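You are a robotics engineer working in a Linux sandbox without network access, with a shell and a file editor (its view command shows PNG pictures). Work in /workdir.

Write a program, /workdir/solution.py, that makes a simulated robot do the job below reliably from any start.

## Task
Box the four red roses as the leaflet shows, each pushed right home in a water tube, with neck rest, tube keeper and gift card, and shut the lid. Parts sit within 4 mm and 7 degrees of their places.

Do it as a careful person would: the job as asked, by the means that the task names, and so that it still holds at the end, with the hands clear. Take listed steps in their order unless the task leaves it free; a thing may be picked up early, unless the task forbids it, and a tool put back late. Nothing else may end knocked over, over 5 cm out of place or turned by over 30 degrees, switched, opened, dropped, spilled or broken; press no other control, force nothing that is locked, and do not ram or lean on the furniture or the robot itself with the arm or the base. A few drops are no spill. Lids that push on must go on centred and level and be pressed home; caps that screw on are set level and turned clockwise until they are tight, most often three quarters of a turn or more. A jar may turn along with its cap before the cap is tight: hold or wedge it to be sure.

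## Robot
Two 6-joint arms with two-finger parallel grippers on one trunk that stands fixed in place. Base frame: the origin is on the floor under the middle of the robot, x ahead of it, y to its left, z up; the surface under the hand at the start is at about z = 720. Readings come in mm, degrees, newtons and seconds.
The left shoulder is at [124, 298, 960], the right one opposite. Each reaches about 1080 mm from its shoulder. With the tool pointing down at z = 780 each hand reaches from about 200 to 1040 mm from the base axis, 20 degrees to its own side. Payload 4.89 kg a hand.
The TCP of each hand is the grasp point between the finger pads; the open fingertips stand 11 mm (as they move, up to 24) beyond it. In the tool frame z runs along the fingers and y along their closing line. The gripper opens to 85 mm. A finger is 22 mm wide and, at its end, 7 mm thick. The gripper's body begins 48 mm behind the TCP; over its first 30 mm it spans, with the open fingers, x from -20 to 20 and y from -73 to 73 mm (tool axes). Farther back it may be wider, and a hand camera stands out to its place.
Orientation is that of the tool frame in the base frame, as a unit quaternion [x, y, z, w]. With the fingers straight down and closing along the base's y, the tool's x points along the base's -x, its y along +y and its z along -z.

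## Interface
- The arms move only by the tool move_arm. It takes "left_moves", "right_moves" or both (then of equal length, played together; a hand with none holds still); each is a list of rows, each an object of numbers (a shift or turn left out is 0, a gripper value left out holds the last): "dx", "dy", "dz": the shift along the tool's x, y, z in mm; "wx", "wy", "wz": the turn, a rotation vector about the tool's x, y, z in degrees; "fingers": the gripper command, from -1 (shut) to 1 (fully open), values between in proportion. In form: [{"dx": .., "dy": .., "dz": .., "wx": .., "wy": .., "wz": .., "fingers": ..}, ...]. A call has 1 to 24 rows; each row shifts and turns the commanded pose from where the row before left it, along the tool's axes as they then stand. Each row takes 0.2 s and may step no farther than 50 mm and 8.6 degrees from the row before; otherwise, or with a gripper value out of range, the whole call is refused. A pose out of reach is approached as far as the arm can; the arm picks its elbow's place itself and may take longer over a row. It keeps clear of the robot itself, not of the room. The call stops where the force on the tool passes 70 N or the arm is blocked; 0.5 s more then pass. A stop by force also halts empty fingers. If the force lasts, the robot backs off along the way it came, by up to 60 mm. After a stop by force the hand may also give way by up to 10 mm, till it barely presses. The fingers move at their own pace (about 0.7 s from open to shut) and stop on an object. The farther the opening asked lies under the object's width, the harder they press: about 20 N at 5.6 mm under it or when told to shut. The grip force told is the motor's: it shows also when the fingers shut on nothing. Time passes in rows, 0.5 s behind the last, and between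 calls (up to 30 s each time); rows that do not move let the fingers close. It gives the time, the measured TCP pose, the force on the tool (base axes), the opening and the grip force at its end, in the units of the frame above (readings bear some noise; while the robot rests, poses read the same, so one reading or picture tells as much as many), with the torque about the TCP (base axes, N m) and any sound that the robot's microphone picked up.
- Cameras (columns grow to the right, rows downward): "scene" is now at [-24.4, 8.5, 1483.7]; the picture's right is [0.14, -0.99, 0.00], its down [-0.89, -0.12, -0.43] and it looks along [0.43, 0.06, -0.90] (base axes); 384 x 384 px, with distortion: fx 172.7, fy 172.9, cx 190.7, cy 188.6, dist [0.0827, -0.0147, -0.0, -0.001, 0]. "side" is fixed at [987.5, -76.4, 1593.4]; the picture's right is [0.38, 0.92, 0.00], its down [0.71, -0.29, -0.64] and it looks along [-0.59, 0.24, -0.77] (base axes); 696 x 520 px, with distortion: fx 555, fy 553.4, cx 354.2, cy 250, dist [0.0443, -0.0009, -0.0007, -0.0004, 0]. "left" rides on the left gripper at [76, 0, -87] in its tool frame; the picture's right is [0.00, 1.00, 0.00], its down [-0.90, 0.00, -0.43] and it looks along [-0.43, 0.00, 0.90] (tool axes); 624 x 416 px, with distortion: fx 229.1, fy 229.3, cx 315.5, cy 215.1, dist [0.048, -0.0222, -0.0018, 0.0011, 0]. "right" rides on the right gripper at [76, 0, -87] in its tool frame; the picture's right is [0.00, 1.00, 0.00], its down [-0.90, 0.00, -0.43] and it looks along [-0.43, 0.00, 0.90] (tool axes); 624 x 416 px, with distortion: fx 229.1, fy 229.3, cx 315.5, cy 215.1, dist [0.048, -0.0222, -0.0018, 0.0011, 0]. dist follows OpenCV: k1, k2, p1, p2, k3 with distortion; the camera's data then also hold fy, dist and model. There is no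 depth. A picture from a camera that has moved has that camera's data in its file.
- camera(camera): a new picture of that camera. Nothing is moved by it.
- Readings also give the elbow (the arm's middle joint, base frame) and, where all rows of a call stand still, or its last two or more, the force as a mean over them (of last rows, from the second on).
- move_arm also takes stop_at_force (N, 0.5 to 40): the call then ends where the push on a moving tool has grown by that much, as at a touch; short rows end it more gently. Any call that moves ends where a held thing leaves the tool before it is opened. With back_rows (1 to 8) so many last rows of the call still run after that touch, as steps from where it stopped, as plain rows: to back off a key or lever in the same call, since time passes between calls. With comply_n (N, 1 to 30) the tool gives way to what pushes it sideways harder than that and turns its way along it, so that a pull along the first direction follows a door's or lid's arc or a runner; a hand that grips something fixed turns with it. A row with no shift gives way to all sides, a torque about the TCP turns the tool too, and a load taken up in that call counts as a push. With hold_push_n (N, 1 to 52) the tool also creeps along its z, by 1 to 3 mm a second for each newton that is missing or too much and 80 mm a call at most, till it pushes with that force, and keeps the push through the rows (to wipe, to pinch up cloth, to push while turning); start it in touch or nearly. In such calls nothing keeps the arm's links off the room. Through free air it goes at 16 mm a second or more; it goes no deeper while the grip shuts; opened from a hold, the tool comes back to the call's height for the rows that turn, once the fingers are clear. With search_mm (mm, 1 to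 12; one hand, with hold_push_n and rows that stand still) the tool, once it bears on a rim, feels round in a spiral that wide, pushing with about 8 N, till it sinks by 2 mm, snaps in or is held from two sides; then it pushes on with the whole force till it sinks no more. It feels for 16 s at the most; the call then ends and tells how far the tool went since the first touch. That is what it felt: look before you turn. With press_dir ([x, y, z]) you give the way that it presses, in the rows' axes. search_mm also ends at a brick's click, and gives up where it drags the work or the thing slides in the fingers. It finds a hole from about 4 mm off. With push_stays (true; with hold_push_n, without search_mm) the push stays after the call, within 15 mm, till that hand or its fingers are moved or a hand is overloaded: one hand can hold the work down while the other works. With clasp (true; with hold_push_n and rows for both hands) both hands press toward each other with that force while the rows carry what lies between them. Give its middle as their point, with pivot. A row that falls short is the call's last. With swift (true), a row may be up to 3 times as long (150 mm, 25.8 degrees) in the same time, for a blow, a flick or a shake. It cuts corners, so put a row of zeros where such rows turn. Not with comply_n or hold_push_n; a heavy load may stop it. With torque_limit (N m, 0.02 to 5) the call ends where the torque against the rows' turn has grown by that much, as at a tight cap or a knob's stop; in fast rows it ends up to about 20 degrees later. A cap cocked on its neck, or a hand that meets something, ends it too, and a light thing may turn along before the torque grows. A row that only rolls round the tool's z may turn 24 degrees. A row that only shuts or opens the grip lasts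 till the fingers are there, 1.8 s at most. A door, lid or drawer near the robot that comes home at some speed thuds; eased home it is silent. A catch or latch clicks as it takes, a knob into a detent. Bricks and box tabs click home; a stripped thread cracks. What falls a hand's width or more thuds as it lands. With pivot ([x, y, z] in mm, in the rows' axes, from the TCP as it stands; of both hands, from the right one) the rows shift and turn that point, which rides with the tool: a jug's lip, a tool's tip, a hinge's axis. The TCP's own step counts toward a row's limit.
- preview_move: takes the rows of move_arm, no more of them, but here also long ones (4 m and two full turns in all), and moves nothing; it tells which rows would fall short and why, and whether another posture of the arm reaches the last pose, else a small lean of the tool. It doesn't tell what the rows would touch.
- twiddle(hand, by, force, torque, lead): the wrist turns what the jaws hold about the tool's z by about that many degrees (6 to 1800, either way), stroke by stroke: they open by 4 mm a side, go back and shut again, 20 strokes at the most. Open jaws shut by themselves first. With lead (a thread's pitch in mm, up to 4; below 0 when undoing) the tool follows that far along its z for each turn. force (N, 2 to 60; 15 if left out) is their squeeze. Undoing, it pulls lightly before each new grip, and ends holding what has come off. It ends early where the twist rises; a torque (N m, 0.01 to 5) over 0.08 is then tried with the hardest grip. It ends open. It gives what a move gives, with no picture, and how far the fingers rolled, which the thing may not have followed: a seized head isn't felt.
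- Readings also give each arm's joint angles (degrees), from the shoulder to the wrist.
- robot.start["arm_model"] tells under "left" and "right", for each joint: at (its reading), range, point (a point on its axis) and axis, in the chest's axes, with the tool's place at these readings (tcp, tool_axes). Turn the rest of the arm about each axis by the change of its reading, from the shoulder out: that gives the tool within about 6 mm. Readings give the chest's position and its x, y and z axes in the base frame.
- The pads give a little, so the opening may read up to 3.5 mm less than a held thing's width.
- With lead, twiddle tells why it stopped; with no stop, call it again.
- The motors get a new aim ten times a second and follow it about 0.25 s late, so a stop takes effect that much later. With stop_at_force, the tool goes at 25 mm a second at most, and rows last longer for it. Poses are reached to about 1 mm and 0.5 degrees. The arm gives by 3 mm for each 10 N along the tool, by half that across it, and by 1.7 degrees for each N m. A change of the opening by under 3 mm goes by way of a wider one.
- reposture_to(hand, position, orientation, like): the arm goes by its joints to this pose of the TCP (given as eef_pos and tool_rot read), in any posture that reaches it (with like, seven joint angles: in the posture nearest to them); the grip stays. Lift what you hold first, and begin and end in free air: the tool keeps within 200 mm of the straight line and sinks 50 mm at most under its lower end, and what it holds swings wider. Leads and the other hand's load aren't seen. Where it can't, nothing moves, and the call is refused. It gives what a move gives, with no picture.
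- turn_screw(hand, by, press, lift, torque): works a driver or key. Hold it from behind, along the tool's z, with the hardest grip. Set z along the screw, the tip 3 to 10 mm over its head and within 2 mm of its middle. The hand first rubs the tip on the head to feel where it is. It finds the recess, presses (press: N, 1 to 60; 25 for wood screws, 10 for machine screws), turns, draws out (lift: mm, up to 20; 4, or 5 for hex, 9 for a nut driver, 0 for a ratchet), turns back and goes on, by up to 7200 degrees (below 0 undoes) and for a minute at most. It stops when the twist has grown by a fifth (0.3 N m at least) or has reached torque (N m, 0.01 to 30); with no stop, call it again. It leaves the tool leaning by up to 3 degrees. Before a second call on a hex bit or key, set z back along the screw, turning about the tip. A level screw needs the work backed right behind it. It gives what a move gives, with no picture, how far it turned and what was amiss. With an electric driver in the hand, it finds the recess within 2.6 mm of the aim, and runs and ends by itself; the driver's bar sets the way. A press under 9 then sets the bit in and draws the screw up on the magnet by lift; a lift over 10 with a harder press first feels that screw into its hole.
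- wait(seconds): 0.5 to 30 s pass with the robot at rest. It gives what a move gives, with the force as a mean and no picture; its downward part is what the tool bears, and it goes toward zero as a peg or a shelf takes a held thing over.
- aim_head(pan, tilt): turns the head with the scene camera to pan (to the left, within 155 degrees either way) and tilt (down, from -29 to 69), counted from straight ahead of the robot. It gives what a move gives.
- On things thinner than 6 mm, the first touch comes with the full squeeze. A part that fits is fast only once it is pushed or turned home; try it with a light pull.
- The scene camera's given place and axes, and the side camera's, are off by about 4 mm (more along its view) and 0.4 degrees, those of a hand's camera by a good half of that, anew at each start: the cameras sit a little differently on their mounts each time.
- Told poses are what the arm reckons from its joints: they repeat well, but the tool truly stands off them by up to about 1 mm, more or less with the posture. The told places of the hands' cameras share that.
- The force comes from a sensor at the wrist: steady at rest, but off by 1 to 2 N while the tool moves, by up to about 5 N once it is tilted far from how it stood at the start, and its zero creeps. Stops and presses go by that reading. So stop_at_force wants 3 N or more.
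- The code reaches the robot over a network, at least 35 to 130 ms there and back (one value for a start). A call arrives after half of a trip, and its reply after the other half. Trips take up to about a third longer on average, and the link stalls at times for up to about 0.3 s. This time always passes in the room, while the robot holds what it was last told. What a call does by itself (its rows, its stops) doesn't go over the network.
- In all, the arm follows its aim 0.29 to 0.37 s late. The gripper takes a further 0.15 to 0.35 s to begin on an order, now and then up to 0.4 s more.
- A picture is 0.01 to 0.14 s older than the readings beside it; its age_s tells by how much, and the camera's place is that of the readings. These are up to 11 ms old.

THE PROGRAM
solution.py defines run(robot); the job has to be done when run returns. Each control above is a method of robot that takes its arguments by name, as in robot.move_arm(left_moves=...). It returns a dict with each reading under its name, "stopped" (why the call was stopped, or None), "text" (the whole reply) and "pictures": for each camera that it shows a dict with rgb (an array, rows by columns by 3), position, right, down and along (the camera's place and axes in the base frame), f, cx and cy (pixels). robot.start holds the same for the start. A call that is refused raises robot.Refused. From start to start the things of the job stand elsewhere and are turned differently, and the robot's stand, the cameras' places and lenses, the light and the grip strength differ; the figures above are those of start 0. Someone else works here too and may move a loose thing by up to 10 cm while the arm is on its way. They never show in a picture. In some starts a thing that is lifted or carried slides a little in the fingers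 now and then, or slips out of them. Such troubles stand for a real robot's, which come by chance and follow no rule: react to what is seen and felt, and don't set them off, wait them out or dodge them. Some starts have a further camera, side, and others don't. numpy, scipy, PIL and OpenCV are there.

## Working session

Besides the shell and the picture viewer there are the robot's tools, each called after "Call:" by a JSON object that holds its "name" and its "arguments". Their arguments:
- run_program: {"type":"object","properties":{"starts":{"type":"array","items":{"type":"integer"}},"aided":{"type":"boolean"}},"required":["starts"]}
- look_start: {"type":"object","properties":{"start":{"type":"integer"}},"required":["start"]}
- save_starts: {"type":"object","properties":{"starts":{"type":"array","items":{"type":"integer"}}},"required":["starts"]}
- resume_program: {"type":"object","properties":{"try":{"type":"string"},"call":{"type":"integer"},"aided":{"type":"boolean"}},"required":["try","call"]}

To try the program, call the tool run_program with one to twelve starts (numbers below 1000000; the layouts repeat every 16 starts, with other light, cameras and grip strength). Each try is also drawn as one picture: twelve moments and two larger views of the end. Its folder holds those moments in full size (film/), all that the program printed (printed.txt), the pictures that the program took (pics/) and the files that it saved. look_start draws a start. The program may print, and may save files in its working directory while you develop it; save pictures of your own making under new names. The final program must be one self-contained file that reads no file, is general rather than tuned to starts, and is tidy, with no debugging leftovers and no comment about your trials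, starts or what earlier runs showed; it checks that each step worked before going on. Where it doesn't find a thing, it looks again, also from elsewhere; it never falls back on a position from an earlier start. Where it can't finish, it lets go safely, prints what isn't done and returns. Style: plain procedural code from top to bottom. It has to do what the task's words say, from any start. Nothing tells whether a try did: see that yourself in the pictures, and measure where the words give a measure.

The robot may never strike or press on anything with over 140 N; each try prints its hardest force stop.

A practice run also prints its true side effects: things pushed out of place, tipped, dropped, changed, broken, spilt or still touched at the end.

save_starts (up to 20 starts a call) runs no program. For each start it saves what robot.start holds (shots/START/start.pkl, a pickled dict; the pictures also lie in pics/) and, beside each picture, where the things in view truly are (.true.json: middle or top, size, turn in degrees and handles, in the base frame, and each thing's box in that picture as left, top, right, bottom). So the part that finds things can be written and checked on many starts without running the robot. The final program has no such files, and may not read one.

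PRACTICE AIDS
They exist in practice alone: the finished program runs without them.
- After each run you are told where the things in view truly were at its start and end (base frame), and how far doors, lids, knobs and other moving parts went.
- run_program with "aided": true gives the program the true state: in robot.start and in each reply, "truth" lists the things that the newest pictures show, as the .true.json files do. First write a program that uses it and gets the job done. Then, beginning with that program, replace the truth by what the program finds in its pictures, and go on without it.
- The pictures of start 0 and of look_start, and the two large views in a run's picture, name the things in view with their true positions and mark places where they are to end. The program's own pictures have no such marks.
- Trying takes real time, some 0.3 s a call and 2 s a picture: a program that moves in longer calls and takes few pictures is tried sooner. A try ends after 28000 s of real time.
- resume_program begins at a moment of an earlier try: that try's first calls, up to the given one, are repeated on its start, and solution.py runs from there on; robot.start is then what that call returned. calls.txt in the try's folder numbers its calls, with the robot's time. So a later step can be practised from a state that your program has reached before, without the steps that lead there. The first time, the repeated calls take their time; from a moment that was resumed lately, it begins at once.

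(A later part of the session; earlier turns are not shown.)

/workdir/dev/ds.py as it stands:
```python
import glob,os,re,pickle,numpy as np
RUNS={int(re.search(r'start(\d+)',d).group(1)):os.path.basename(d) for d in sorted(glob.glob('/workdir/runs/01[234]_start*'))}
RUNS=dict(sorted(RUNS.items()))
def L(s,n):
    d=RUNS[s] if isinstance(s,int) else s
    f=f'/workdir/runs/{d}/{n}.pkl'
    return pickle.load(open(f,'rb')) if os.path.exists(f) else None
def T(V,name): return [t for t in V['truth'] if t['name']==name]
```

```bash
cd /workdir && cat src/f_rose.py src/h_run.py
```

```text
# ---------------------------------------------------------------- roses

ROSE_VIEWS = ((290, -90, 420, 17), (290, -170, 420, 10), (130, -90, 420, 20), (400, -60, 420, 15),
              (-100, -100, 420, 15), (250, -260, 420, 5))
TUBE_VIEWS = ((-230, -50, 330, 15), (-150, -20, 340, 30), (-230, -160, 360, 15), (-320, -60, 340, 15),
              (-200, 20, 380, 5), (-100, -200, 380, 10))


def find_tube(count):
    """Of the count tubes that are left, the one nearest to the robot, with a view of it."""
    best = ([], None)
    for view in look_around(TUBE_VIEWS):
        best = max(best, (find_tubes(view), view), key=lambda found: len(found[0]))
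        if len(best[0]) >= count:
            break
    if not best[0]:
        raise Setback('no water tube is in sight')
    state['tubes'] = max(state['tubes'], best[0], key=len)
    return min(best[0], key=lambda tube: tube[0][0]), best[1]


def find_rose(length, count):
    """Of the count roses that are left, one of this length: one that has fallen, else the farthest from the box."""
    roses = []
    for view in look_around(ROSE_VIEWS):
        roses = max(roses, find_roses(view), key=lambda found: (any(rose['length'] == length for rose in found), len(found)))
        if len(roses) >= count and any(rose['length'] == length for rose in roses):
            break
    before, state['tips'] = state['tips'], [rose['pose'][0] for rose in roses]
    roses = [rose for rose in roses if rose['length'] == length]
    if not roses:
        raise Setback('no such rose is in sight')
    return max(roses, key=lambda rose: (rose['tubed'], all(distance(rose['pose'][0], tip) > 8 for tip in before),
                                        to_local(state['box'], rose['pose'][0])[0]))


def grip_point(pose):
    return to_world(pose, (GRIP_AT, 0, 0))


def way_off_box(pose):
    """How far to its left (below 0: right) a lying rose has to go for the hand to clear the box."""
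    asides = np.arange(-62.0, 63)
    points = to_world(upright(pose), [[(GRIP_AT + x, y, 0) for x in (0, 40, 80)] for y in asides])
    blocked = asides[in_box(points).any(-1)]
    nearest = min(blocked, key=abs, default=62)
    return -np.sign(nearest) * (62 - abs(nearest))


def stem_tool(pose, roll):
    """The tool's pose for taking a lying stem: leaning towards the head, so that the camera sees the cut end."""
    axes = upright(pose)[1] @ rx(roll) @ ry(30) @ DOWN
    return grip_point(pose) - 21 * axes[:, 2], axes


def measure_rose(rose, roll):
    """Looks at a rose from close above and from beside, for its line, its height and its cut end."""
    tool = stem_tool(rose['pose'], roll)
    side = -tool[1][:, 1] * (np.sign(roll) or 1)
    views = [look_from(shifted(tool, 60 * side - 100 * tool[1][:, 2]))]
    move(shifted(tool, -60 * tool[1][:, 2]))
    views.append(look())
    rose, _ = fit_rose(views[1:], rose, [4 * rose['tubed'], 5, 0, 0, 0, 3], (8, 5, 3))
    rose, agreement = fit_rose(views, rose, [4 * rose['tubed'], 5, 8, 0, 3, 3], (10, 6, 4, 2.5))
    flat = lying_rose(rose['pose'][0], heading(rose['pose'][1][:, 0]), rose['length'])
    rose['flat'] = not rose['tubed'] and grip_point(rose['pose'])[2] < grip_point(flat)[2] + 3
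    if rose['flat']:
        rose, _ = fit_rose(views[1:], {**rose, 'pose': flat}, [0, 2, 0, 0, 0, 1], (3, 2))
    end = 0 if rose['tubed'] else lying_cut_end(views[1], rose['pose'])
    if agreement < 0.5 or abs(end) > 25:
        raise Setback('it has moved')
    return {**rose, 'pose': shifted(rose['pose'], end * rose['pose'][1][:, 0])}


def take_rose(rose):
    """Grips a rose between its cut end and its leaves; one that lies against the box is first drawn aside."""
    set_gap(16)
    for last in (False, False, True):
        aside = way_off_box(rose['pose'])
        roll = 0.0 if abs(aside) < 8 else -0.9 * (aside - 5 * np.sign(aside))
        rose = measure_rose(rose, roll)
        tool = stem_tool(rose['pose'], roll)
        move(shifted(tool, -40 * tool[1][:, 2]))
        move(shifted(tool, -8 * tool[1][:, 2]), step=15, touch=6)
        settle(shifted(tool, -8 * tool[1][:, 2]))
        move(shifted(tool, 4 * tool[1][:, 2] * rose['flat']), step=2, touch=3.5)
        if to_local(tool, hand_pose()[0])[2] < -5:
            raise Setback('the fingers met something')
        settle((hand_pose()[0] + 0.5 * UP, tool[1]))
        grip(2 * STEM_RADIUS, rose['pose'])
        if roll == 0 or last:
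            break
        start, shift = hand_pose(), aside * upright(rose['pose'])[1][:, 1]
        move(shifted(start, 2 * UP), shifted(start, shift + 2 * UP), shifted(start, shift), step=8)
        set_gap(16)
        back_away(60)
        rose['pose'] = shifted(rose['pose'], shift)
    # The pads bring the stem into their middle.
    tip, axes = state['held']['right']['grasp']
    stem = unit(axes[:, 0] * (1, 0, 1))
    state['held']['right']['grasp'] = tip * (1, 0, 1), np.c_[stem, (0, 1, 0), np.cross(stem, (0, 1, 0))]
    carry(shifted(hand_pose(), 30 * UP), step=10)
    carry(shifted(hand_pose(), 35 * UP + 20 * rose['pose'][1][:, 0]))
    if not rose['tubed']:
        end = held_cut_end(look(), held_pose())
        if abs(end) > 6:
            raise Setback('it has slid in the fingers')
        state['held']['right']['grasp'] = compose(state['held']['right']['grasp'], (np.array([end, 0, 0]), np.eye(3)))
    point = grip_point(held_pose())
    carry(rose_at(np.r_[point[:2], TABLE + 180], heading(held_pose()[1][:, 0]), 4),
          rose_at((max(point[0], 330), point[1], TABLE + 230), 0, 40), rose_at(waypoint(), 0, 50))
    return rose


def rose_at(point, yaw, rise, roll=0.0):
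    """The tool's pose that has the held rose's grip point there, its head towards yaw and raised by rise."""
    axes = rz(yaw) @ ry(-rise) @ rx(roll)
    return holding_at((point - GRIP_AT * axes[:, 0], axes))


def waypoint():
    """A point before the open lid, where a held rose has room to swing."""
    return np.array([max(state['box'][0][0] - 40, 390), state['box'][0][1] - 20, TABLE + 230])


def push_into_tube(tube, tube_view):
    """Stands the held rose over a tube, pushes it in until it snaps home, and lifts both out."""
    def above(mouth, height, aside=(0, 0)):
        return rose_at(mouth + rz(yaw) @ (*aside, GRIP_AT + height), yaw, 90)

    def check_grip(view):
        if abs(held_cut_end(view, held_pose())) > 1.6:
            raise Setback('it has slid in the fingers')

    mouth = np.r_[tube[0][:2], RACKED_MOUTH]
    for yaw in (30, 45, 60, 75, 90):
        way = [rose_at(waypoint() + (0, 60, 0), yaw, 80), above(mouth, 44)]
        if reachable(*way, above(mouth, -80)):
            break
    else:
        raise Setback('the tube is out of reach')
    carry(*way)
    move(above(mouth, 14))
    view = look()
    check_grip(view)
    tube, _ = fit_shape([view, tube_view], TUBE, tube, [5, 5, 8, 0, 0, 0], (12, 8, 5, 3), keep=tube_top)
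    mouth = to_world(tube, (TUBE_MOUTH, 0, 0))
    mouth[2] = min(RACKED_MOUTH, LOOSE_MOUTH, key=lambda z: abs(z - mouth[2]))
    tube, agreement = fit_shape([view], TUBE, standing_tube(mouth), [5, 5, 0, 0, 0, 0], keep=tube_top)
    if agreement < 0.3:
        raise Setback('the tube has moved')
    mouth = to_world(tube, (TUBE_MOUTH, 0, 0))
    state['snapped'] = False
    for aside in ((0, 0), (2.5, 0), (-2.5, 0), (0, 2.5), (0, -2.5)):
        move(above(mouth, 10, aside))
        settle(above(mouth, 10, aside))
        if move(above(mouth, -12, aside), step=4, touch=4):
            break
        move(above(mouth, 14, aside), step=10)
        check_grip(look())
    else:
        raise Setback('the stem does not go into the tube')
    for _ in range(2):
        if move(above(mouth, -56), step=5, touch=4):
            break
    for force in (10, 14):
        if not state['snapped']:
            move(above(mouth, -72), step=2, touch=force)
    move(above(mouth, -20), step=10)
    move(above(mouth, 44), step=20)
    if not state['snapped']:
        raise Setback('the stem did not snap home')
    move(way[0], rose_at(waypoint(), 0, 50))
    del state['held']['right']['trail'][-len(way):]


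def lane_pose(lane):
    return compose(state['box'], (np.array([-164.5, LANES[lane], 30.5]), np.eye(3)))


def tube_offset(lane, view):
    """How far (u, v) the tube in a lane lies off its place; infinite where there is none."""
    place = lane_pose(lane)
    pose, agreement = fit_shape([view], TUBE, place, [5, 3, 0, 0, 0, 2], axes=place[1])
    return to_local(place, to_world(pose, (26, 0, 0)))[:2] - (26, 0) if agreement > 0.4 else np.full(2, np.inf)


def lay_rose(lane):
    """Lays the held rose in its lane, going by how its tube now sits in the hand."""
    def above(height):
        return rose_at(grip_point(lane_pose(lane)) + height * UP, yaw, 0, (20, 0, 0, -12)[lane])

    yaw = heading(state['box'][1][:, 0])
    carry(rose_at((state['box'][0][0] - 10, grip_point(lane_pose(lane))[1], TABLE + 200), yaw, 35), above(100))
    for _ in range(4):
        view = hover_over_box(lambda: above(50))
        pose = held_pose()
        seen, agreement = fit_edges(lambda trial: [outline_edges(view, TUBE, trial, None)],
                                    lambda change: moved_at_grip(pose, change), [5, 1, 2, 0, 6, 1], (12, 8, 5, 3))
        if agreement < 0.45:
            raise Setback('its tube is not on it')
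        along = to_local(pose, grip_point(seen))[0] - GRIP_AT
        droop = np.degrees(np.arcsin(-(seen[1][:, 0] @ pose[1][:, 2])))
        held = state['held']['right']
        held['grasp'] = moved_at_grip(held['grasp'], np.array([along, 0, 0, 0, droop * (abs(droop) > 2.5), 0]))
        move(above(35), step=10)
        settle(above(35))
        move(above(-4), step=4, touch=3.5)
        if hand_pose()[0][2] > above(7)[0][2]:
            continue
        laid = hand_pose()
        set_gap(13)
        back_away(30)
        move(shifted(hand_pose(), (-10, 0, 70)), step=15)
        if (np.abs(tube_offset(lane, look())) < (4.5, 6)).all():
            return
        move(shifted(laid, -30 * laid[1][:, 2]), step=15)
        move(laid, step=5, touch=4)
        grip(2 * STEM_RADIUS, hand_pose())
        state['held']['right'] = held
    raise Setback('it does not settle in its lane')


def box_rose(lane):
    left = len(LANES) - lane
    rose = find_rose(ROSE_LENGTHS[lane], left)
    tube = None if rose['tubed'] else find_tube(left)
    take_rose(rose)
    if tube:
        push_into_tube(*tube)
    lay_rose(lane)


# ---------------------------------------------------------------- lid

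def at_lid_tab(angle, gap):
    """The tool's pose that has the lid's tab between the open fingers, with the lid open by that angle."""
    edge = np.array([0, BOX_OUTER[1], BOX_RIM]) + rx(-angle) @ (0, -185, 0)
    fingers = rx(-np.clip(angle, 58, 100))
    return compose(state['box'], (edge + fingers @ (0, 11 - FINGERTIP, gap / 2), fingers @ rx(-90)))


def shut_lid():
    """Leads the lid down by its tab, which rests on the lower finger."""
    view = inspect(KEEPER['place'][0][0])
    if not all((np.abs(tube_offset(lane, view)) < 5).all() for lane in range(len(LANES))):
        raise Setback('a tube is out of its place')
    tool = at_lid_tab(111, 14)
    set_gap(30)
    move(raised(hand_pose(), TABLE + 330), (state['box'][0] + 340 * UP, DOWN), (state['box'][0] + 340 * UP, tool[1]),
         shifted(tool, -70 * tool[1][:, 2]), shifted(tool, -40 * tool[1][:, 2]))
    box_stays(look())
    if not move(at_lid_tab(111, 14), step=8, touch=4):
        raise Setback('the fingers met something')
    set_gap(14)
    move(*(at_lid_tab(angle, 14) for angle in (100, 90, 75)), step=10, touch=6)
    play([{**row, 'fingers': 36 / 42.5 - 1} for row in rows_along([at_lid_tab(65, 36)], 'right', 10, 8)], 'right')
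    move(*(at_lid_tab(angle, 36) for angle in (55, 45, 35, 25, 15)), step=8, touch=6)
    move(*(at_lid_tab(angle, 36) for angle in (8, 3, 0, -3)), step=1.5, touch=6)
    clear = shifted(hand_pose(), -12 * state['box'][1][:, 1])
    move(clear, shifted(clear, 90 * UP), step=10)
    shut = compose(state['box'], (np.array([0, -92.5, 65.5]), np.eye(3)))
    tab, agreement = fit_shape([look()], LID_TAB, shut, [3, 0, 10, 0, 0, 0], (10, 6, 3), shut[1])
    if agreement < 0.35 or tab[0][2] > shut[0][2] + 8:
        raise Setback('the lid is not shut')


# ---------------------------------------------------------------- the job

def let_go():
    """Puts back what the hands hold and lifts them clear."""
    for hand in ('right', 'left'):
        try:
            if hand in state['held']:
                put_back(hand)
            move(raised(hand_pose(hand), TABLE + 200), step=25, hand=hand)
            if hand == 'right' and state['left_out']:
                move(RIGHT_ASIDE)
        except (Setback, state['robot'].Refused) as trouble:
            print(f'The {hand} hand could not be cleared: {trouble}.')


def clear_hands():
    for hand in ('left', 'right'):
        set_gap(85, hand)
        move(raised((hand_pose(hand)[0], DOWN), TABLE + 380), hand=hand)
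    move(*LEFT_ASIDE, hand='left')
    state['left_out'] = False


def attempt(name, step, *arguments):
    """Does a step, beginning it again after a setback; returns whether it got done."""
    for go in range(GOES):
        try:
            state['again'] = go
            if state['left_out']:
                clear_hands()
            if state['box_moved']:
                find_box()
            step(*arguments)
            return True
        except (Setback, state['robot'].Refused) as trouble:
            print(f'{name}: {trouble}.')
            let_go()
    return False


def run(robot):
    state.update(robot=robot, reply=robot.start, mount={}, white={}, held={}, homes={}, done=[], tips=[], tubes=[],
                 left_out=True, calibrated=False, box_moved=False, snapped=False)
    steps = [('finding the box', find_box), ('gift card', box_part, CARD), ('neck rest', box_part, NECK_REST)]
    steps += [(f'rose {lane + 1}', box_rose, lane) for lane in range(len(LANES))]
    steps += [('tube keeper', box_part, KEEPER), ('lid', shut_lid)]
    while steps and attempt(*steps[0]):
        state['done'].append(steps.pop(0)[0])
    let_go()
    print('Not done: ' + ', '.join(step[0] for step in steps) if steps else 'The roses are boxed and the lid is shut.')
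```

```bash
cd /workdir && cat src/e_flat.py
```

```text
# ---------------------------------------------------------------- card, neck rest and keeper

FRONT_VIEWS = ((0, -20, 340, 30), (0, -70, 340, 30), (-130, -20, 360, 30), (130, -20, 360, 30),
               (0, -260, 380, 5), (-150, -150, 400, 20), (150, -150, 400, 20))


def find_part(part):
    pose, agreement = None, 0.0
    for count, view in enumerate(look_around(FRONT_VIEWS)):
        pose, agreement = better((pose, agreement), find_standing(view, part))
        if agreement > max(0.75 - 0.1 * count, 0.55):
            return pose
    raise Setback('it is not in sight')


def pinch_pose(part, pose, along=0.0, depth=None):
    """The tool's pose for taking a part by its top edge."""
    return to_world(pose, (along, 0, part['height'] / 2 + FINGERTIP - (depth or part['depth']))), pose[1] @ rx(180)


def pinch_standing(part, pose):
    """Looks at a part in its holder once more from close above, and shuts the fingers on it."""
    set_gap(part['gap'])
    travel(shifted(pinch_pose(part, upright(pose)), (8, 0, 52)))
    seen, agreement = fit_shape([look()], part, pose, [4, 4, 0, 0, 0, 4], (8, 5, 3, 2), keep=above_holder(part))
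    along, across, _ = to_local(upright(pose), seen[0])
    if agreement < 0.3 or abs(along) > 5 or abs(across) > 8:
        raise Setback('it has moved')
    # Lengthwise the earlier view of its face is the better one. A leaning card comes upright over its foot.
    back = (part['height'] / 2 * np.sin(np.radians(part['lean'])) - 2) * (part['lean'] > 0)
    pose = upright((to_world(upright(pose), (0, across + back, 0)), seen[1]))
    tool = pinch_pose(part, pose)
    move(shifted(tool, 25 * UP))
    settle(shifted(tool, 25 * UP))
    if not move(tool, step=10, touch=6):
        raise Setback('the fingers met something')
    settle(tool)
    grip(part['thickness'], pose)


def draw_forward(part, pose, by):
    """Slides a part's holder away from the robot's stand, to make room for the hand."""
    if part is CARD:
        facing = upright(pose)[1] @ rz(90)
        tool = np.r_[pose[0][:2], TABLE + 23] + 22.5 * facing[:, 0], facing @ ry(10) @ DOWN
        set_gap(74)
        travel(shifted(tool, -50 * tool[1][:, 2]))
        if not move(tool, step=10, touch=5):
            raise Setback('the fingers met something')
        grip(60, tool)
    else:
        pinch_standing(KEEPER, find_part(KEEPER))
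    move(shifted(hand_pose(), (by, 0, 0)), step=4, touch=10)
    set_gap(74 if part is CARD else KEEPER['gap'])
    back_away(60)


def take_part(part):
    pose = find_part(part)
    if pose[0][0] < part['nearest'] - 4 and part is not KEEPER:
        draw_forward(part, pose, part['nearest'] - pose[0][0])
        pose = find_part(part)
    state['homes'][part['name']] = upright(pose)
    pinch_standing(part, pose)
    state['homes'][part['name']] = held_pose()
    carry(shifted(hand_pose(), 25 * UP), step=8)
    carry(raised(shifted(hand_pose(), (10, 0, 0)), TABLE + 160))


def over_place(part, u=0.0, v=0.0, z=0.0, yaw=0.0):
    """The tool's pose that holds a part so far off its place in the box."""
    return holding_at(compose(state['box'], moved(part['place'], np.array([u, v, z, 0, 0, yaw]))))


def pocket_card():
    """Lowers the card's foot into its pocket, as far as the fingers can go over the wall."""
    carry(raised(over_place(CARD, v=3), TABLE + 160))
    hover_over_box(lambda: over_place(CARD, v=3, z=68))
    move(over_place(CARD, v=3, z=45), step=5, touch=4)
    for u, v in ((0.7, 0), (2.2, -0.5), (-0.8, -0.5), (0.7, -1.5), (3.7, -0.5), (-2.3, -0.5), (0.7, 1.2), (5.2, 0), (-3.8, 0)):
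        move(over_place(CARD, u, v, 38))
        settle(over_place(CARD, u, v, 38))
        move(over_place(CARD, u, v, 16), step=4, touch=4)
        if hand_pose()[0][2] < over_place(CARD, z=17.8)[0][2]:
            return
    raise Setback('it does not go into its pocket')


def slot_plate(part):
    """Lowers a plate askew between the walls, squares it up there and pushes it down its slot."""
    carry(raised(over_place(part, v=-20, yaw=45), TABLE + 160))
    for u in (0, -2, 2, 0):
        hover_over_box(lambda: over_place(part, z=74))
        move(over_place(part, u, z=72, yaw=14))
        settle(over_place(part, u, z=72, yaw=14))
        move(over_place(part, u, z=56, yaw=14), step=4, touch=4)
        move(over_place(part, u, z=56), step=4, touch=6)
        settle(over_place(part, u, z=56))
        for _ in range(2):
            move(over_place(part, u, z=-5), step=5, touch=8)
            height = hand_pose()[0][2] - over_place(part)[0][2]
            if height < 3 or height > 38:
                break
        if height < 14:
            return
    raise Setback('it does not go down its slot')


def inspect(u):
    move(raised(hand_pose(), TABLE + 130))
    set_gap(20)
    view = look_from(viewpoint((u - 40, 15, 210), -90))
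    box_stays(view)
    return view


def near_place(part):
    """The pose of a part that stands at its place in the box, however high; None if it is not there."""
    place = compose(state['box'], part['place'])
    view = inspect(part['place'][0][0])
    pose, agreement = better(*(
        fit_shape([view], part, shifted(place, rise * UP), [2, 2, 6, 0, 4, 1], (10, 6, 3), place[1],
                  lambda points: points[:, 2] > part['height'] / 2 - part['shown']) for rise in (0, 12, 24)))
    return pose if agreement > 0.55 and np.abs(to_local(place, pose[0])[:2]).max() < 6 else None


def seat(part):
    """Whether a part sits in its place in the box. One that stands there too high is pressed down."""
    for last in (False, False, True):
        pose, place = near_place(part), compose(state['box'], part['place'])
        if not pose:
            return False
        *aside, rise = to_local(place, pose[0])
        if np.abs(aside).max() < 4 and rise < 2.5 and angle_between(pose[1], place[1]) < 4:
            return True
        if not last:
            top = to_world(place, (0, 4 * (part is CARD), part['height'] / 2))
            tool = top + FINGERTIP * UP, state['box'][1] @ rz(90) @ DOWN
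            set_gap(2)
            move(shifted(tool, 50 * UP))
            move(shifted(tool, -3 * UP), step=5, touch=12)
            back_away(60)
    return False


def box_part(part):
    if state['again'] and seat(part):
        return
    if not (state['again'] and take_fallen(part)):
        take_part(part)
    if part is CARD:
        pocket_card()
    else:
        slot_plate(part)
    set_gap(part['thickness'] + 10)
    back_away(70)
    if not seat(part):
        raise Setback('it does not sit in its place')
```

```bash
cd /workdir && cat src/e_g.py
```

```text
# ---------------------------------------------------------------- a flat part that has fallen

def hand_points(gap):
    """Points on the outside of the gripper and its camera, in the tool's frame."""
    backs = np.r_[0:100:6, 100:200:15]
    widths = np.interp(backs, (0, 36, 45, 72, 110), (11, 11, 19, 20, 42))
    outers = np.interp(backs, (0, 30, 45, 60, 88, 115), np.r_[gap / 2 + np.array([7, 13, 25, 32]), 62 + gap / 8, 42])
    points = [(x, side * y, fingertip(gap) - back) for back, width, outer in zip(backs, widths, outers)
              for x in np.linspace(-width, width, 7) for y in np.linspace(gap / 2, outer, 4) for side in (1, -1)]
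    return np.r_[points, [CAMERA + (x, y, 12) for x in (-15, 15) for y in (-25, 0, 25)]]


def obstacles(part):
    """What is known to be in the way of taking a part, as blocks (pose, half sizes)."""
    def block(middle, half, axes=np.eye(3)):
        return compose(state['box'], (np.array(middle, float), axes)), half

    table, stand = (on_table(0, 0, 0), (2000, 2000, 0)), (on_table(0, 0, 0), (160, 700, 70))
    lid_and_behind = block((0, 115.5, 142) + rx(68) @ (0, 0, -300), (400, 160, 304), rx(68))
    tubes = to_local(state['box'], [tube[0] for tube in state['tubes']]) * (1, 1, 0)
    rack = block((tubes.min(0) + tubes.max(0)) / 2, np.ptp(tubes, axis=0) / 2 + (28, 28, 37 if part is KEEPER else 86))
    blocks = [table, stand, lid_and_behind, rack]
    for side in (1, -1):
        blocks += [block((0, side * 82.5, 0), (BOX_OUTER[0], 2, BOX_RIM)),
                   block((side * 181.5, 0, 0), (2, BOX_OUTER[1], BOX_RIM))]
    blocks += [block((u, 0, 0), (2, BOX_INNER[1], 34)) for u in (-168, -121, -94.5)]
    for other in FLAT_PARTS:
        home, size = state['homes'].get(other['name']), (other['length'] / 2, 4, other['height'] / 2)
        if home:
            blocks.append(((np.r_[home[0][:2], TABLE + other['holder'][2]], upright(home)[1]), other['holder']))
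        if other['name'] in state['done']:
            blocks.append((compose(state['box'], other['place']), size))
        elif home and other is not part:
            blocks.append((home, size))
    return blocks


def clearance(pose, points, blocks):
    world = to_world(pose, points)
    return min((np.abs(to_local(block, world)) - half).max(-1).min() for block, half in blocks)


def backed(tool, by):
    return shifted(tool, -by * tool[1][:, 2])


def survey(part, near):
    """Looks at a place from all sides that can be reached, for a part that lies there."""
    u, v, _ = to_local(state['box'], near)
    places = [(u + du, v + dv, height, tilt) for du, dv, height, tilt in
              ((90, -20, 240, 15), (0, 120, 270, 35), (-90, -20, 240, 15), (0, -130, 250, -5))]
    return fit_fallen(list(look_around([place for place in places if clearance(
        viewpoint(place[:3], tilt=place[3]), hand_points(85), obstacles(part)) > 25])), part, near)


def find_anywhere(part):
    tried = []
    for view in look_around(FRONT_VIEWS + ((-80, 40, 400, 10), (80, 40, 400, 10))):
        for other in FLAT_PARTS:
            if other is not part and other['name'] not in state['homes']:
                pose, agreement = find_standing(view, other)
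                if agreement > 0.7:
                    state['homes'][other['name']] = pose
        found = [points.mean(0) for points in marks(view, part, TABLE + 30)]
        for near in [near for near in found if near[0] > 165 and distance(near, state['box'][0]) < 330
                     and to_local(state['box'], near)[1] < BOX_OUTER[1] + 10][:2]:
            if all(distance(near, other) > 40 for other in tried):
                tried.append(near)
                pose, agreement = survey(part, near)
                if agreement > 0.55:
                    return pose
    raise Setback('it is not in sight')


def facing_forward(pose):
    """A flat part's pose, or that of its other face, whichever keeps the right hand nearer its forward heading."""
    return pose[0], pose[1] @ rz(180 * (pose[1][0, 0] > 0.3))


def pinch_free(part, pose, tool):
    """Takes a part by its top edge, along the tool's axis; the pose is the one it will have between the pads."""
    move(backed(tool, 30))
    settle(backed(tool, 30))
    move(tool, step=5, touch=4)
    if to_local(tool, hand_pose()[0])[2] < -3:
        back_away(30)
        raise Setback('the fingers met something')
    grip(part['thickness'], pose)
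    if part['name'] in state['homes']:
        home = holding_at(state['homes'][part['name']])
        state['held']['right']['trail'] = [home, raised(home, TABLE + 160)]


def pinch_fallen(part, pose, blocks):
    """Takes a part that stands or leans with its top edge free; returns whether there was room for that."""
    gap, pose = part['thickness'] + 8, facing_forward(pose)
    for depth, along, twist in product((part['depth'], 9, 5), part['pinches'], (0, 10, -10, 20, -20, 28, -28)):
        axes, reach = pose[1] @ rx(twist), (part['height'] - depth) / 2
        between = (to_world(pose, (0, 0, reach)) - reach * axes[:, 2], axes)
        tool = pinch_pose(part, between, along, depth)
        if (axes[2, 2] > 0.6 and all(clearance(backed(tool, by), hand_points(opening), blocks) > 1
                                     for by, opening in ((25, gap), (0, gap), (0, gap - 4), (0, gap - 8)))
                and reachable(*way_to(backed(tool, 60)), tool)):
            set_gap(gap)
            travel(backed(tool, 60))
            pinch_free(part, between, tool)
            move(backed(hand_pose(), 25), step=8)
            carry(raised(hand_pose(), TABLE + 160), step=25)
            return True
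    return False


def free_pinch(part, pose, tool, gap):
    """Where along its top edge a part can be pinched while another hand holds it with that tool pose, if anywhere."""
    other = KDTree(to_world(tool, hand_points(gap)))
    for along in part['pinches']:
        if other.query(to_world(pinch_pose(part, pose, along), hand_points(20)), distance_upper_bound=10)[0].min() > 10:
            return along


def edge_grips(part, pose, blocks):
    """Yields grips (tool pose, width, opening) that span a lying part and leave room for a pinch at its top."""
    into = -pose[1][:, 1] * np.sign(pose[1][2, 1])
    for lean, (axis, x, z, width, gap), side in product((0, 15, -15, 27, -27), part['spans'], (1, -1)):
        closing = side * pose[1][:, axis]
        axes = np.c_[np.cross(closing, into), closing, into] @ ry(lean)
        tool = backed((to_world(pose, (x, 0, z)), axes), fingertip(gap))
        if (axes[2, 2] < -0.65 and axes[0, 0] < 0.5
                and all(clearance(backed(tool, by), hand_points(gap), blocks) > 2 for by in (4, 25))
                and free_pinch(part, pose, tool, gap) is not None):
            yield tool, width, gap


def offering(tool, pose):
    """The left hand's way from a grip on a lying part to holding it upright before the right hand, if in reach."""
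    grasp = compose(inverse(tool), pose)
    place = np.array([min(state['box'][0][0], 420), 40, TABLE + 330])
    for towards in (-60, -40, -75):
        offer = compose((place, rz(towards - 90 * np.sign(grasp[1][2, 1]))), inverse(grasp))
        level = offer[0] + (0, 60, 0), rz(towards) @ ry(90) @ rz(-towards) @ offer[1]
        way = [raised(backed(tool, 25), TABLE + 260), (level[0], DOWN), level, offer]
        if reachable(*way_to(backed(tool, 60), 'left'), tool, *way, hand='left'):
            return way


def span_lying(pose, tool, width, gap):
    """Sets the left hand's fingertips down on either side of a lying part and shuts them."""
    set_gap(gap, 'left')
    travel(backed(tool, 60), 'left')
    if move(backed(tool, 14), step=10, touch=5, hand='left'):
        settle(backed(tool, 14), 'left')
        move(backed(tool, -8), step=2, touch=3.5, hand='left')
    if to_local(tool, hand_pose('left')[0])[2] < -6:
        raise Setback('the fingers met something')
    grip(width, pose, 'left')


def hand_over(part, pose, grips):
    """The left hand picks a lying part up and holds it upright, and the right one takes it from there.

    Returns whether any of the grips was within reach."""
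    travel(RIGHT_ASIDE)
    state['left_out'] = True
    move(*LEFT_ASIDE[::-1], hand='left')
    for tool, width, gap in grips:
        way = offering(tool, pose)
        if way:
            break
    else:
        clear_hands()
        return False
    span_lying(pose, tool, width, gap)
    along = free_pinch(part, pose, tool, gap)
    carry(backed(hand_pose('left'), 25), step=8, hand='left')
    carry(*way, hand='left')
    pose = facing_forward(held_pose('left'))
    along *= np.sign(pose[1][:, 0] @ held_pose('left')[1][:, 0])
    set_gap(20)
    hover = backed(pinch_pose(part, upright(pose), along), 60)
    away = unit(hand_pose('left')[1][:, 2] * (1, 1, 0))
    move(shifted(hover, 200 * away + 30 * UP))
    views = []
    for aside in (110, 60, 0):
        move(shifted(hover, aside * away + (30 - aside / 4) * UP))
        views.append(look())
    pose, agreement = fit_shape(views, part, pose, [4, 6, 3, 4, 4, 4], (16, 10, 6, 3), pose[1])
    if agreement < 0.4:
        raise Setback('it is not in the left hand')
    pinch_free(part, pose, pinch_pose(part, pose, along))
    set_gap(gap, 'left')
    move(shifted(hand_pose(), 40 * hand_pose('left')[1][:, 2]), step=10)
    move(shifted(hand_pose(), 240 * away))
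    move(*way[:0:-1], *LEFT_ASIDE, hand='left')
    state['left_out'] = False
    return True


def ways_out(part, pose, blocks):
    """Yields (point, shift): where to set the fingertips, and how to move them, to free a part that is hemmed in.

    A leaning part is laid flat, by its top edge or by a push at its end. A lying one is pushed by its edge,
    or drawn along by its face."""
    lying = abs(pose[1][2, 1]) > 0.7
    face = to_world(pose, (0, 0, part['press_at'] if lying else part['height'] / 2 * np.sign(pose[1][2, 2])))
    if in_box(pose[0]) or not lying:
        way = -state['box'][1][:, 1] * (np.sign(to_local(state['box'], pose[0])[1]) if in_box(pose[0]) else 1)
        tips = [(face + off * way, by * way) for by, off in product((25, 40), (0, 6))]
        ends = [(np.r_[(pose[0] - (part['length'] / 2 + 12) * along + 9 * way)[:2], TABLE], 35 * along)
                for along in (upright(pose)[1][:, 0], -upright(pose)[1][:, 0]) if not in_box(pose[0])]
        yield from tips + ends if abs(pose[1][2, 1]) < 0.3 else ends + tips
        return
    flat = np.r_[pose[0][:2], TABLE + 3], upright(pose)[1] @ rx(90 * np.sign(pose[1][2, 1]))
    for by in (25, 45, 70, 100):
        for angle, quarter in product((0, 15, 75, 30, 60, 45), (0, 90, 180, 270)):
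            x, _, z = ry(angle + quarter)[:, 0]
            way = flat[1] @ (x, 0, z)
            room = [clearance(shifted(flat, share * by * way + 5 * UP), part['points'], blocks[1:])
                    for share in (0, 0.25, 0.5, 0.75, 1)]
            if min(room) > min(room[0], 0) - 1.5 and room[-1] > -1.5 and any(edge_grips(part, shifted(flat, by * way), blocks)):
                behind = 12 + 6 * abs(2 * x * z) + 0.5 / max(abs(x) / part['length'], abs(z) / part['height'])
                yield flat[0] - behind * way - 3 * UP, (by + 5) * way
                if way @ pose[1][:, 1] * np.sign(pose[1][2, 1]) < 0.05:
                    yield face, by * way


def shoves(part, pose, blocks):
    """Yields (tool pose, shift) for those ways out that the shut hand has room for."""
    for point, shift in ways_out(part, pose, blocks):
        ahead = rz(heading(shift))
        for lean, yaw in product((0, 15, 25, 35), (0, 180, 90, -90)):
            axes = ahead @ ry(lean) @ rz(yaw) @ DOWN
            tool = backed((point + ahead @ ry(lean) @ (8 * (lean > 0), 0, 0), axes), FINGERTIP)
            way = [shifted(tool, 6 * UP + share * shift) for share in (0, 0.5, 1)]
            if (axes[0, 0] < 0.5 and min(clearance(on_way, hand_points(0), blocks) for on_way in way) > 1
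                    and reachable(*way_to(shifted(tool, 40 * UP)), *way)):
                yield tool, shift
                break


def shove(tool, shift):
    set_gap(0)
    travel(shifted(tool, 40 * UP))
    move(shifted(tool, -10 * UP), step=3, touch=3)
    play(rows_along([shifted(hand_pose(), shift)], 'right', 4, 8), 'right', hold_push_n=4, press_dir=list(-UP @ tool[1]))
    move(shifted(hand_pose(), 60 * UP), step=15)


def take_fallen(part):
    """Takes a part however it lies. Returns False, and leaves it, if it stands in its holder."""
    if not state['tubes']:
        find_tube(len(LANES))
    pose, in_vain = near_place(part) or find_anywhere(part), state['again'] - 1
    for _ in range(5):
        if (pose[1][2, 2] > np.cos(np.radians(part['lean'] + 8)) and not in_box(pose[0])
                and abs(pose[0][2] - TABLE - 6.5 - part['height'] / 2) < 3):
            return False
        blocks = obstacles(part)
        grips = list(edge_grips(part, pose, blocks))
        first = (state['again'] - 1) % max(len(grips), 1)
        if pinch_fallen(part, pose, blocks) or (grips and hand_over(part, pose, grips[first:] + grips[:first])):
            return True
        choices = list(islice(shoves(part, pose, blocks), in_vain + 1))
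        if not choices:
            raise Setback('there is no room to get at it')
        tool, shift = choices[in_vain % len(choices)]
        shove(tool, shift)
        before = pose[0]
        pose, agreement = survey(part, before + shift)
        if agreement < 0.55:
            pose = find_anywhere(part)
        in_vain = (in_vain + 1) * int(distance(pose[0], before) < 10)
    raise Setback('it cannot be gripped as it lies')
```

```bash
cd /workdir && cat dev/lib.py dev/wrap.py mk.sh dev/ed.py; ls dev; ls runs | tail -15
```

```text
import sys,glob,time
from ds import *
_src=''.join(open(f).read() for f in sorted(glob.glob('/workdir/src/[a-z]_*.py')))
exec(compile(_src,'/workdir/src/all.py','exec'),globals());open('/workdir/src/all.py','w').write(_src)
np.set_printoptions(precision=2,suppress=True,linewidth=170)
def VW(s,n):
    V=L(s,n)
    if V is None:return None
    v=make_view(V['pic'],V['r'],V['h']);v['truth']=V['truth'];v['rgb']=V['pic']['rgb'];v['name']=f'{s} {n}';return v
def R1(x): return " ".join("%.1f"%a for a in np.ravel(x))
def save(n,im): cv2.imwrite('/workdir/pics/'+n+'.png',im)
def canvas(v,sc=2,img=None):
    im=np.clip(255*(v['rgb'][:,:,::-1]/255*1.3)**0.8,0,255).astype(np.uint8) if img is None else np.repeat(np.clip(img*255,0,255).astype(np.uint8)[...,None],3,2)
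    return cv2.resize(im,None,fx=sc,fy=sc,interpolation=cv2.INTER_CUBIC)
def dots(im,px,col=(0,255,0),sc=2,r=1):
    for p in np.reshape(px,(-1,2)):
        if np.abs(p).max()<3000: cv2.circle(im,tuple(np.round(((p+.5)*sc-.5)*16).astype(int).tolist()),int(r*16),col,-1,cv2.LINE_AA,4)
    return im
def grid(ims,cols,out='a',labels=None,flip=True):
    ims=[np.ascontiguousarray(i[::-1,::-1] if flip else i) for i in ims]
    for i,l in zip(ims,labels or []): cv2.putText(i,str(l),(3,14),0,.5,(0,255,255),1)
    while len(ims)%cols:ims.append(ims[0]*0)
    save(out,np.vstack([np.hstack(ims[i:i+cols]) for i in range(0,len(ims),cols)]))
def setup(s):
    c=pickle.load(open('/workdir/dev/cal.pkl','rb'))[s]
    state['mount']['right']=c['mount'];state['white']['right']=c['white'];state['box']=c['box'];return c['box']
state.update(mount={},white={})
def tpose(t): return np.array(t['centre']),rz(t['yaw'])
def err(pose,t):
    d=pose[0]-t['centre'];return np.r_[d@rz(t['yaw']),(heading(pose[1][:,0])-t['yaw']+90)%180-90]
S15=[0,1,3,4,5,7,8,9,10,13,14,22]
def show(v,shape,pose,keep=None,sc=2,im=None):
    im=canvas(v,sc) if im is None else im;e=outline_edges(v,shape,pose,keep);W=to_world(pose,e[3]);f,px,_=find_edges(v,e[1],W,e[4]@pose[1].T,e[5]@pose[1].T,4);f&=in_sight(v,W)
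    dots(im,project(v,W),(255,0,255),sc,.8);dots(im,px[f],(255,255,0),sc,.8);return im
def ortho(v,pose,xr,yr,sc=5,ax=(0,2),off=0,gain=1.3):
    xs=np.arange(xr[0],xr[1],1/sc);ys=np.arange(yr[1],yr[0],-1/sc);P=np.full((len(ys),len(xs),3),float(off));P[...,ax[0]]=xs[None];P[...,ax[1]]=ys[:,None]
    uv=project(v,to_world(pose,P)).astype(np.float32);im=cv2.remap(np.clip(255*(v['rgb'][:,:,::-1]/255*gain)**0.8,0,255).astype(np.uint8),uv[...,0],uv[...,1],cv2.INTER_CUBIC);ov=im.copy()
    for x in range(int(np.ceil(xr[0]/10))*10,int(xr[1]),10): X=int((x-xr[0])*sc);cv2.line(ov,(X,0),(X,9999),(255,200,0),1);cv2.putText(im,str(x),(X-10,12),0,0.4,(0,255,255),1)
    for y in range(int(np.ceil(yr[0]/10))*10,int(yr[1]),10): Y=int((yr[1]-y)*sc);cv2.line(ov,(0,Y),(9999,Y),(255,200,0),1);cv2.putText(im,str(y),(0,Y+4),0,0.4,(0,255,255),1)
    return cv2.addWeighted(im,.7,ov,.3,0)
def V(run,n):
    d=pickle.load(open(f'/workdir/runs/{run}/v{n:03d}.pkl','rb'));d['pic']['rgb']=cv2.imdecode(d['pic']['rgb'],1)
    state.update(d['state']);state['reply']=d['r'];v=make_view(d['pic'],d['r'],d['h']);v['truth']=d['truth'];v['rgb']=d['pic']['rgb'];v['name']=f'{run} {n}';return v
def LOGS(run): return pickle.load(open(f'/workdir/runs/{run}/log.pkl','rb'))
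def sheet(run,ns,cols=3,sc=1): grid([canvas(V(run,n),sc) for n in ns],cols,labels=ns)
def LOOKS(run,key): return [int(l.split()[2]) for l in open(f'/workdir/runs/{run}/out.txt') if ' LOOK ' in l and key in l]
def RS(pat): return sorted((os.path.basename(d) for d in glob.glob('/workdir/runs/'+pat)),key=lambda d:(d[:3],int(d.split('start')[1])))


# ================================================================ DEV ONLY
import sys as _sys, pickle as _pk, time as _time, builtins as _b, traceback as _tb
_OUT = open('out.txt', 'w'); _N = [0]; _LOG = []
def _log(*a):
    _OUT.write('%6.1f ' % state['reply']['clock'] + ' '.join(str(x) for x in a) + '\n'); _OUT.flush()
def print(*a):
    _log('>>>', *a); _b.print('%.0f' % state['reply']['clock'], *a)
def _who(n=2):
    names = [f.name for f in _tb.extract_stack()[:-n]]
    names = names[len(names) - names[::-1].index('attempt'):] if 'attempt' in names else names[-3:]
    return '/'.join(x for x in names if x[0] not in '_<' and x not in ('look_from', 'look_around', 'fit_shape', 'travel', 'carry', 'box_part', 'box_rose'))
def _r(x): return ' '.join('%.1f' % a for a in np.ravel(x))
def _bx(p): return _r(to_local(state['box'], p)) if 'box' in state else _r(p)
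_look, _fit, _move, _call, _attempt, _grip = look, fit_edges, move, call, attempt, grip
def look(hand='right'):
    r = call('wait', seconds=0.5); c = state['robot'].camera(camera=hand); _N[0] += 1; v = make_view(c['pictures'][hand], r, hand)
    _LOG.append(('camera',) + _LOG[-1][1:5] + (c.get('truth'), None))
    pic = dict(c['pictures'][hand]); pic['rgb'] = cv2.imencode('.png', pic['rgb'])[1]
    _pk.dump(dict(pic=pic, truth=c.get('truth'), h=hand, r={k: x for k, x in r.items() if k not in ('pictures', 'truth')},
                  state={k: x for k, x in state.items() if k not in ('robot', 'reply')}), open('v%03d.pkl' % _N[0], 'wb'))
    _log('LOOK', _N[0], _who(), 'call', len(_LOG)); return v
def fit_edges(edges_of, pose_of, slack, reaches):
    p0 = pose_of(np.zeros(len(slack))); p, q = _fit(edges_of, pose_of, slack, reaches)
    if (q > 0.3 or 'find_' not in _who()) and 'fit_fallen' not in _who(): _log('  fit', _who(), 'q=%.2f' % q, 'd', _r(to_local(p0, p[0])), 'a %.1f' % angle_between(p0[1], p[1]), '@', _r(p[0]))
    return p, q
def move(*poses, **kw):
    try:
        ok = _move(*poses, **kw)
    except Setback:
        _log('  MOVE FAILED', _who(), _r(poses[-1][0]), 'at', _r(hand_pose(kw.get('hand', 'right'))[0]), state['reply']['stopped'], [l for l in state['reply']['text'].split('\n') if 'reach' in l]); raise
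    if not ok: _log('  touch', _who(), 'left', _r(poses[-1][0] - hand_pose(kw.get('hand', 'right'))[0]), '' if 'as much as' in state['reply']['stopped'] else state['reply']['stopped'])
    return ok
def call(control, **kw):
    r = _call(control, **kw)
    _LOG.append((control, r['clock'], _who(), hand_pose(), r['right_finger_gap'], r.get('truth'), r['stopped']))
    for l in r['text'].split('\n'):
        if 'heard' in l: _log('  ', l, _who())
    return r
def attempt(name, *a):
    _log('=====', name); return _attempt(name, *a)
for _n in ('held_cut_end', 'lying_cut_end', 'tube_offset'):
    def _w(*a, _f=globals()[_n], _n=_n):
        x = _f(*a); _log('  ', _n, _r(x)); return x
    globals()[_n] = _w
_ff = fit_fallen
def fit_fallen(views, part, near):
    p, q = _ff(views, part, near); t = [x for x in (_LOG[-1][5] or []) if x['name'] == part['name']]
    _log('  FALLEN', len(views), 'q=%.2f' % q, *(('box', _bx(p[0]), 'tilt %.0f' % np.degrees(np.arccos(p[1][2, 2])), 'yaw %.0f' % heading(p[1][:, 0])) if p else ()),
         *(('| err', _r(p[0] - t[0]['centre']), 'tilt', t[0]['tilt']) if t and p else ())); return p, q
for _n in ('shove', 'hand_over', 'pinch_free'):
    def _w(*a, _f=globals()[_n], _n=_n):
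        _log('  ->', _n, *((_r(a[0][0]), 'z', _r(a[0][1][:, 2] * 10), 'by', _r(a[1])) if _n == 'shove' else ())); return _f(*a)
    globals()[_n] = _w
def reachable(*poses, hand='right'):
    text = state['robot'].preview_move(**{hand + '_moves': rows_along(poses, hand, 1e4, 360)}); ok = 'every row is in reach' in text
    if not ok and 'look_around' not in [f.name for f in _tb.extract_stack()]: _log('  unreachable', _who(), len(poses), str(text)[:260].replace('\n', ' '))
    return ok
_run = run
def run(robot):
    try: _run(robot)
    except Exception: _OUT.write(_tb.format_exc()); _OUT.flush(); raise
    finally: _pk.dump(_LOG, open('log.pkl', 'wb'))
#!/bin/sh
cd /workdir
cat src/[a-z]_*.py > solution.py
[ "$1" = final ] || cat dev/wrap.py $1 >> solution.py
python -m py_compile solution.py && (python -m pyflakes solution.py 2>/dev/null; wc -l solution.py)
def sub(f,a,b):
    f='/workdir/src/'+f if '/' not in f else '/workdir/'+f
    s=open(f).read();assert s.count(a)==1,(f,a,s.count(a));open(f,'w').write(s.replace(a,b))
def between(f,a,b,new):
    f='/workdir/src/'+f;s=open(f).read();i=s.index(a);j=s.index(b,i) if b else len(s);open(f,'w').write(s[:i]+new+s[j:])
A.txt
B.txt
base.py
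cal.pkl
drop1.py
drop2.py
drop3.py
ds.py
e1.py
e1.txt
e10.py
e11.py
e12.py
e13.py
e14.py
e15.py
e16.py
e17.py
e18.py
e19.py
e2.py
e20.py
e21.py
e22.py
e23.py
e24.py
e25.py
e26.py
e27.py
e28.py
e29.py
e3.py
e30.py
e31.py
e4.py
e5.py
e6.py
e7.py
e8.py
e9.py
ed.py
ev.py
fallen0.pkl
fallen1.pkl
ff.py
fit1.py
geo.py
lib.py
mont.py
o0.txt
o1.py
o1.txt
p1.py
p2.py
p3.py
p4.py
p5.py
score.py
slides.py
t1.py
t2.py
t3.py
wrap.py
x5_1.npy
x5_2.npy
x6.pkl
x7.pkl
x8.pkl
030_start6
030_start7
030_start9
031_start44
031_start45
031_start46
031_start47
031_start48
031_start49
031_start50
031_start51
031_start52
031_start53
031_start54
031_start55
```

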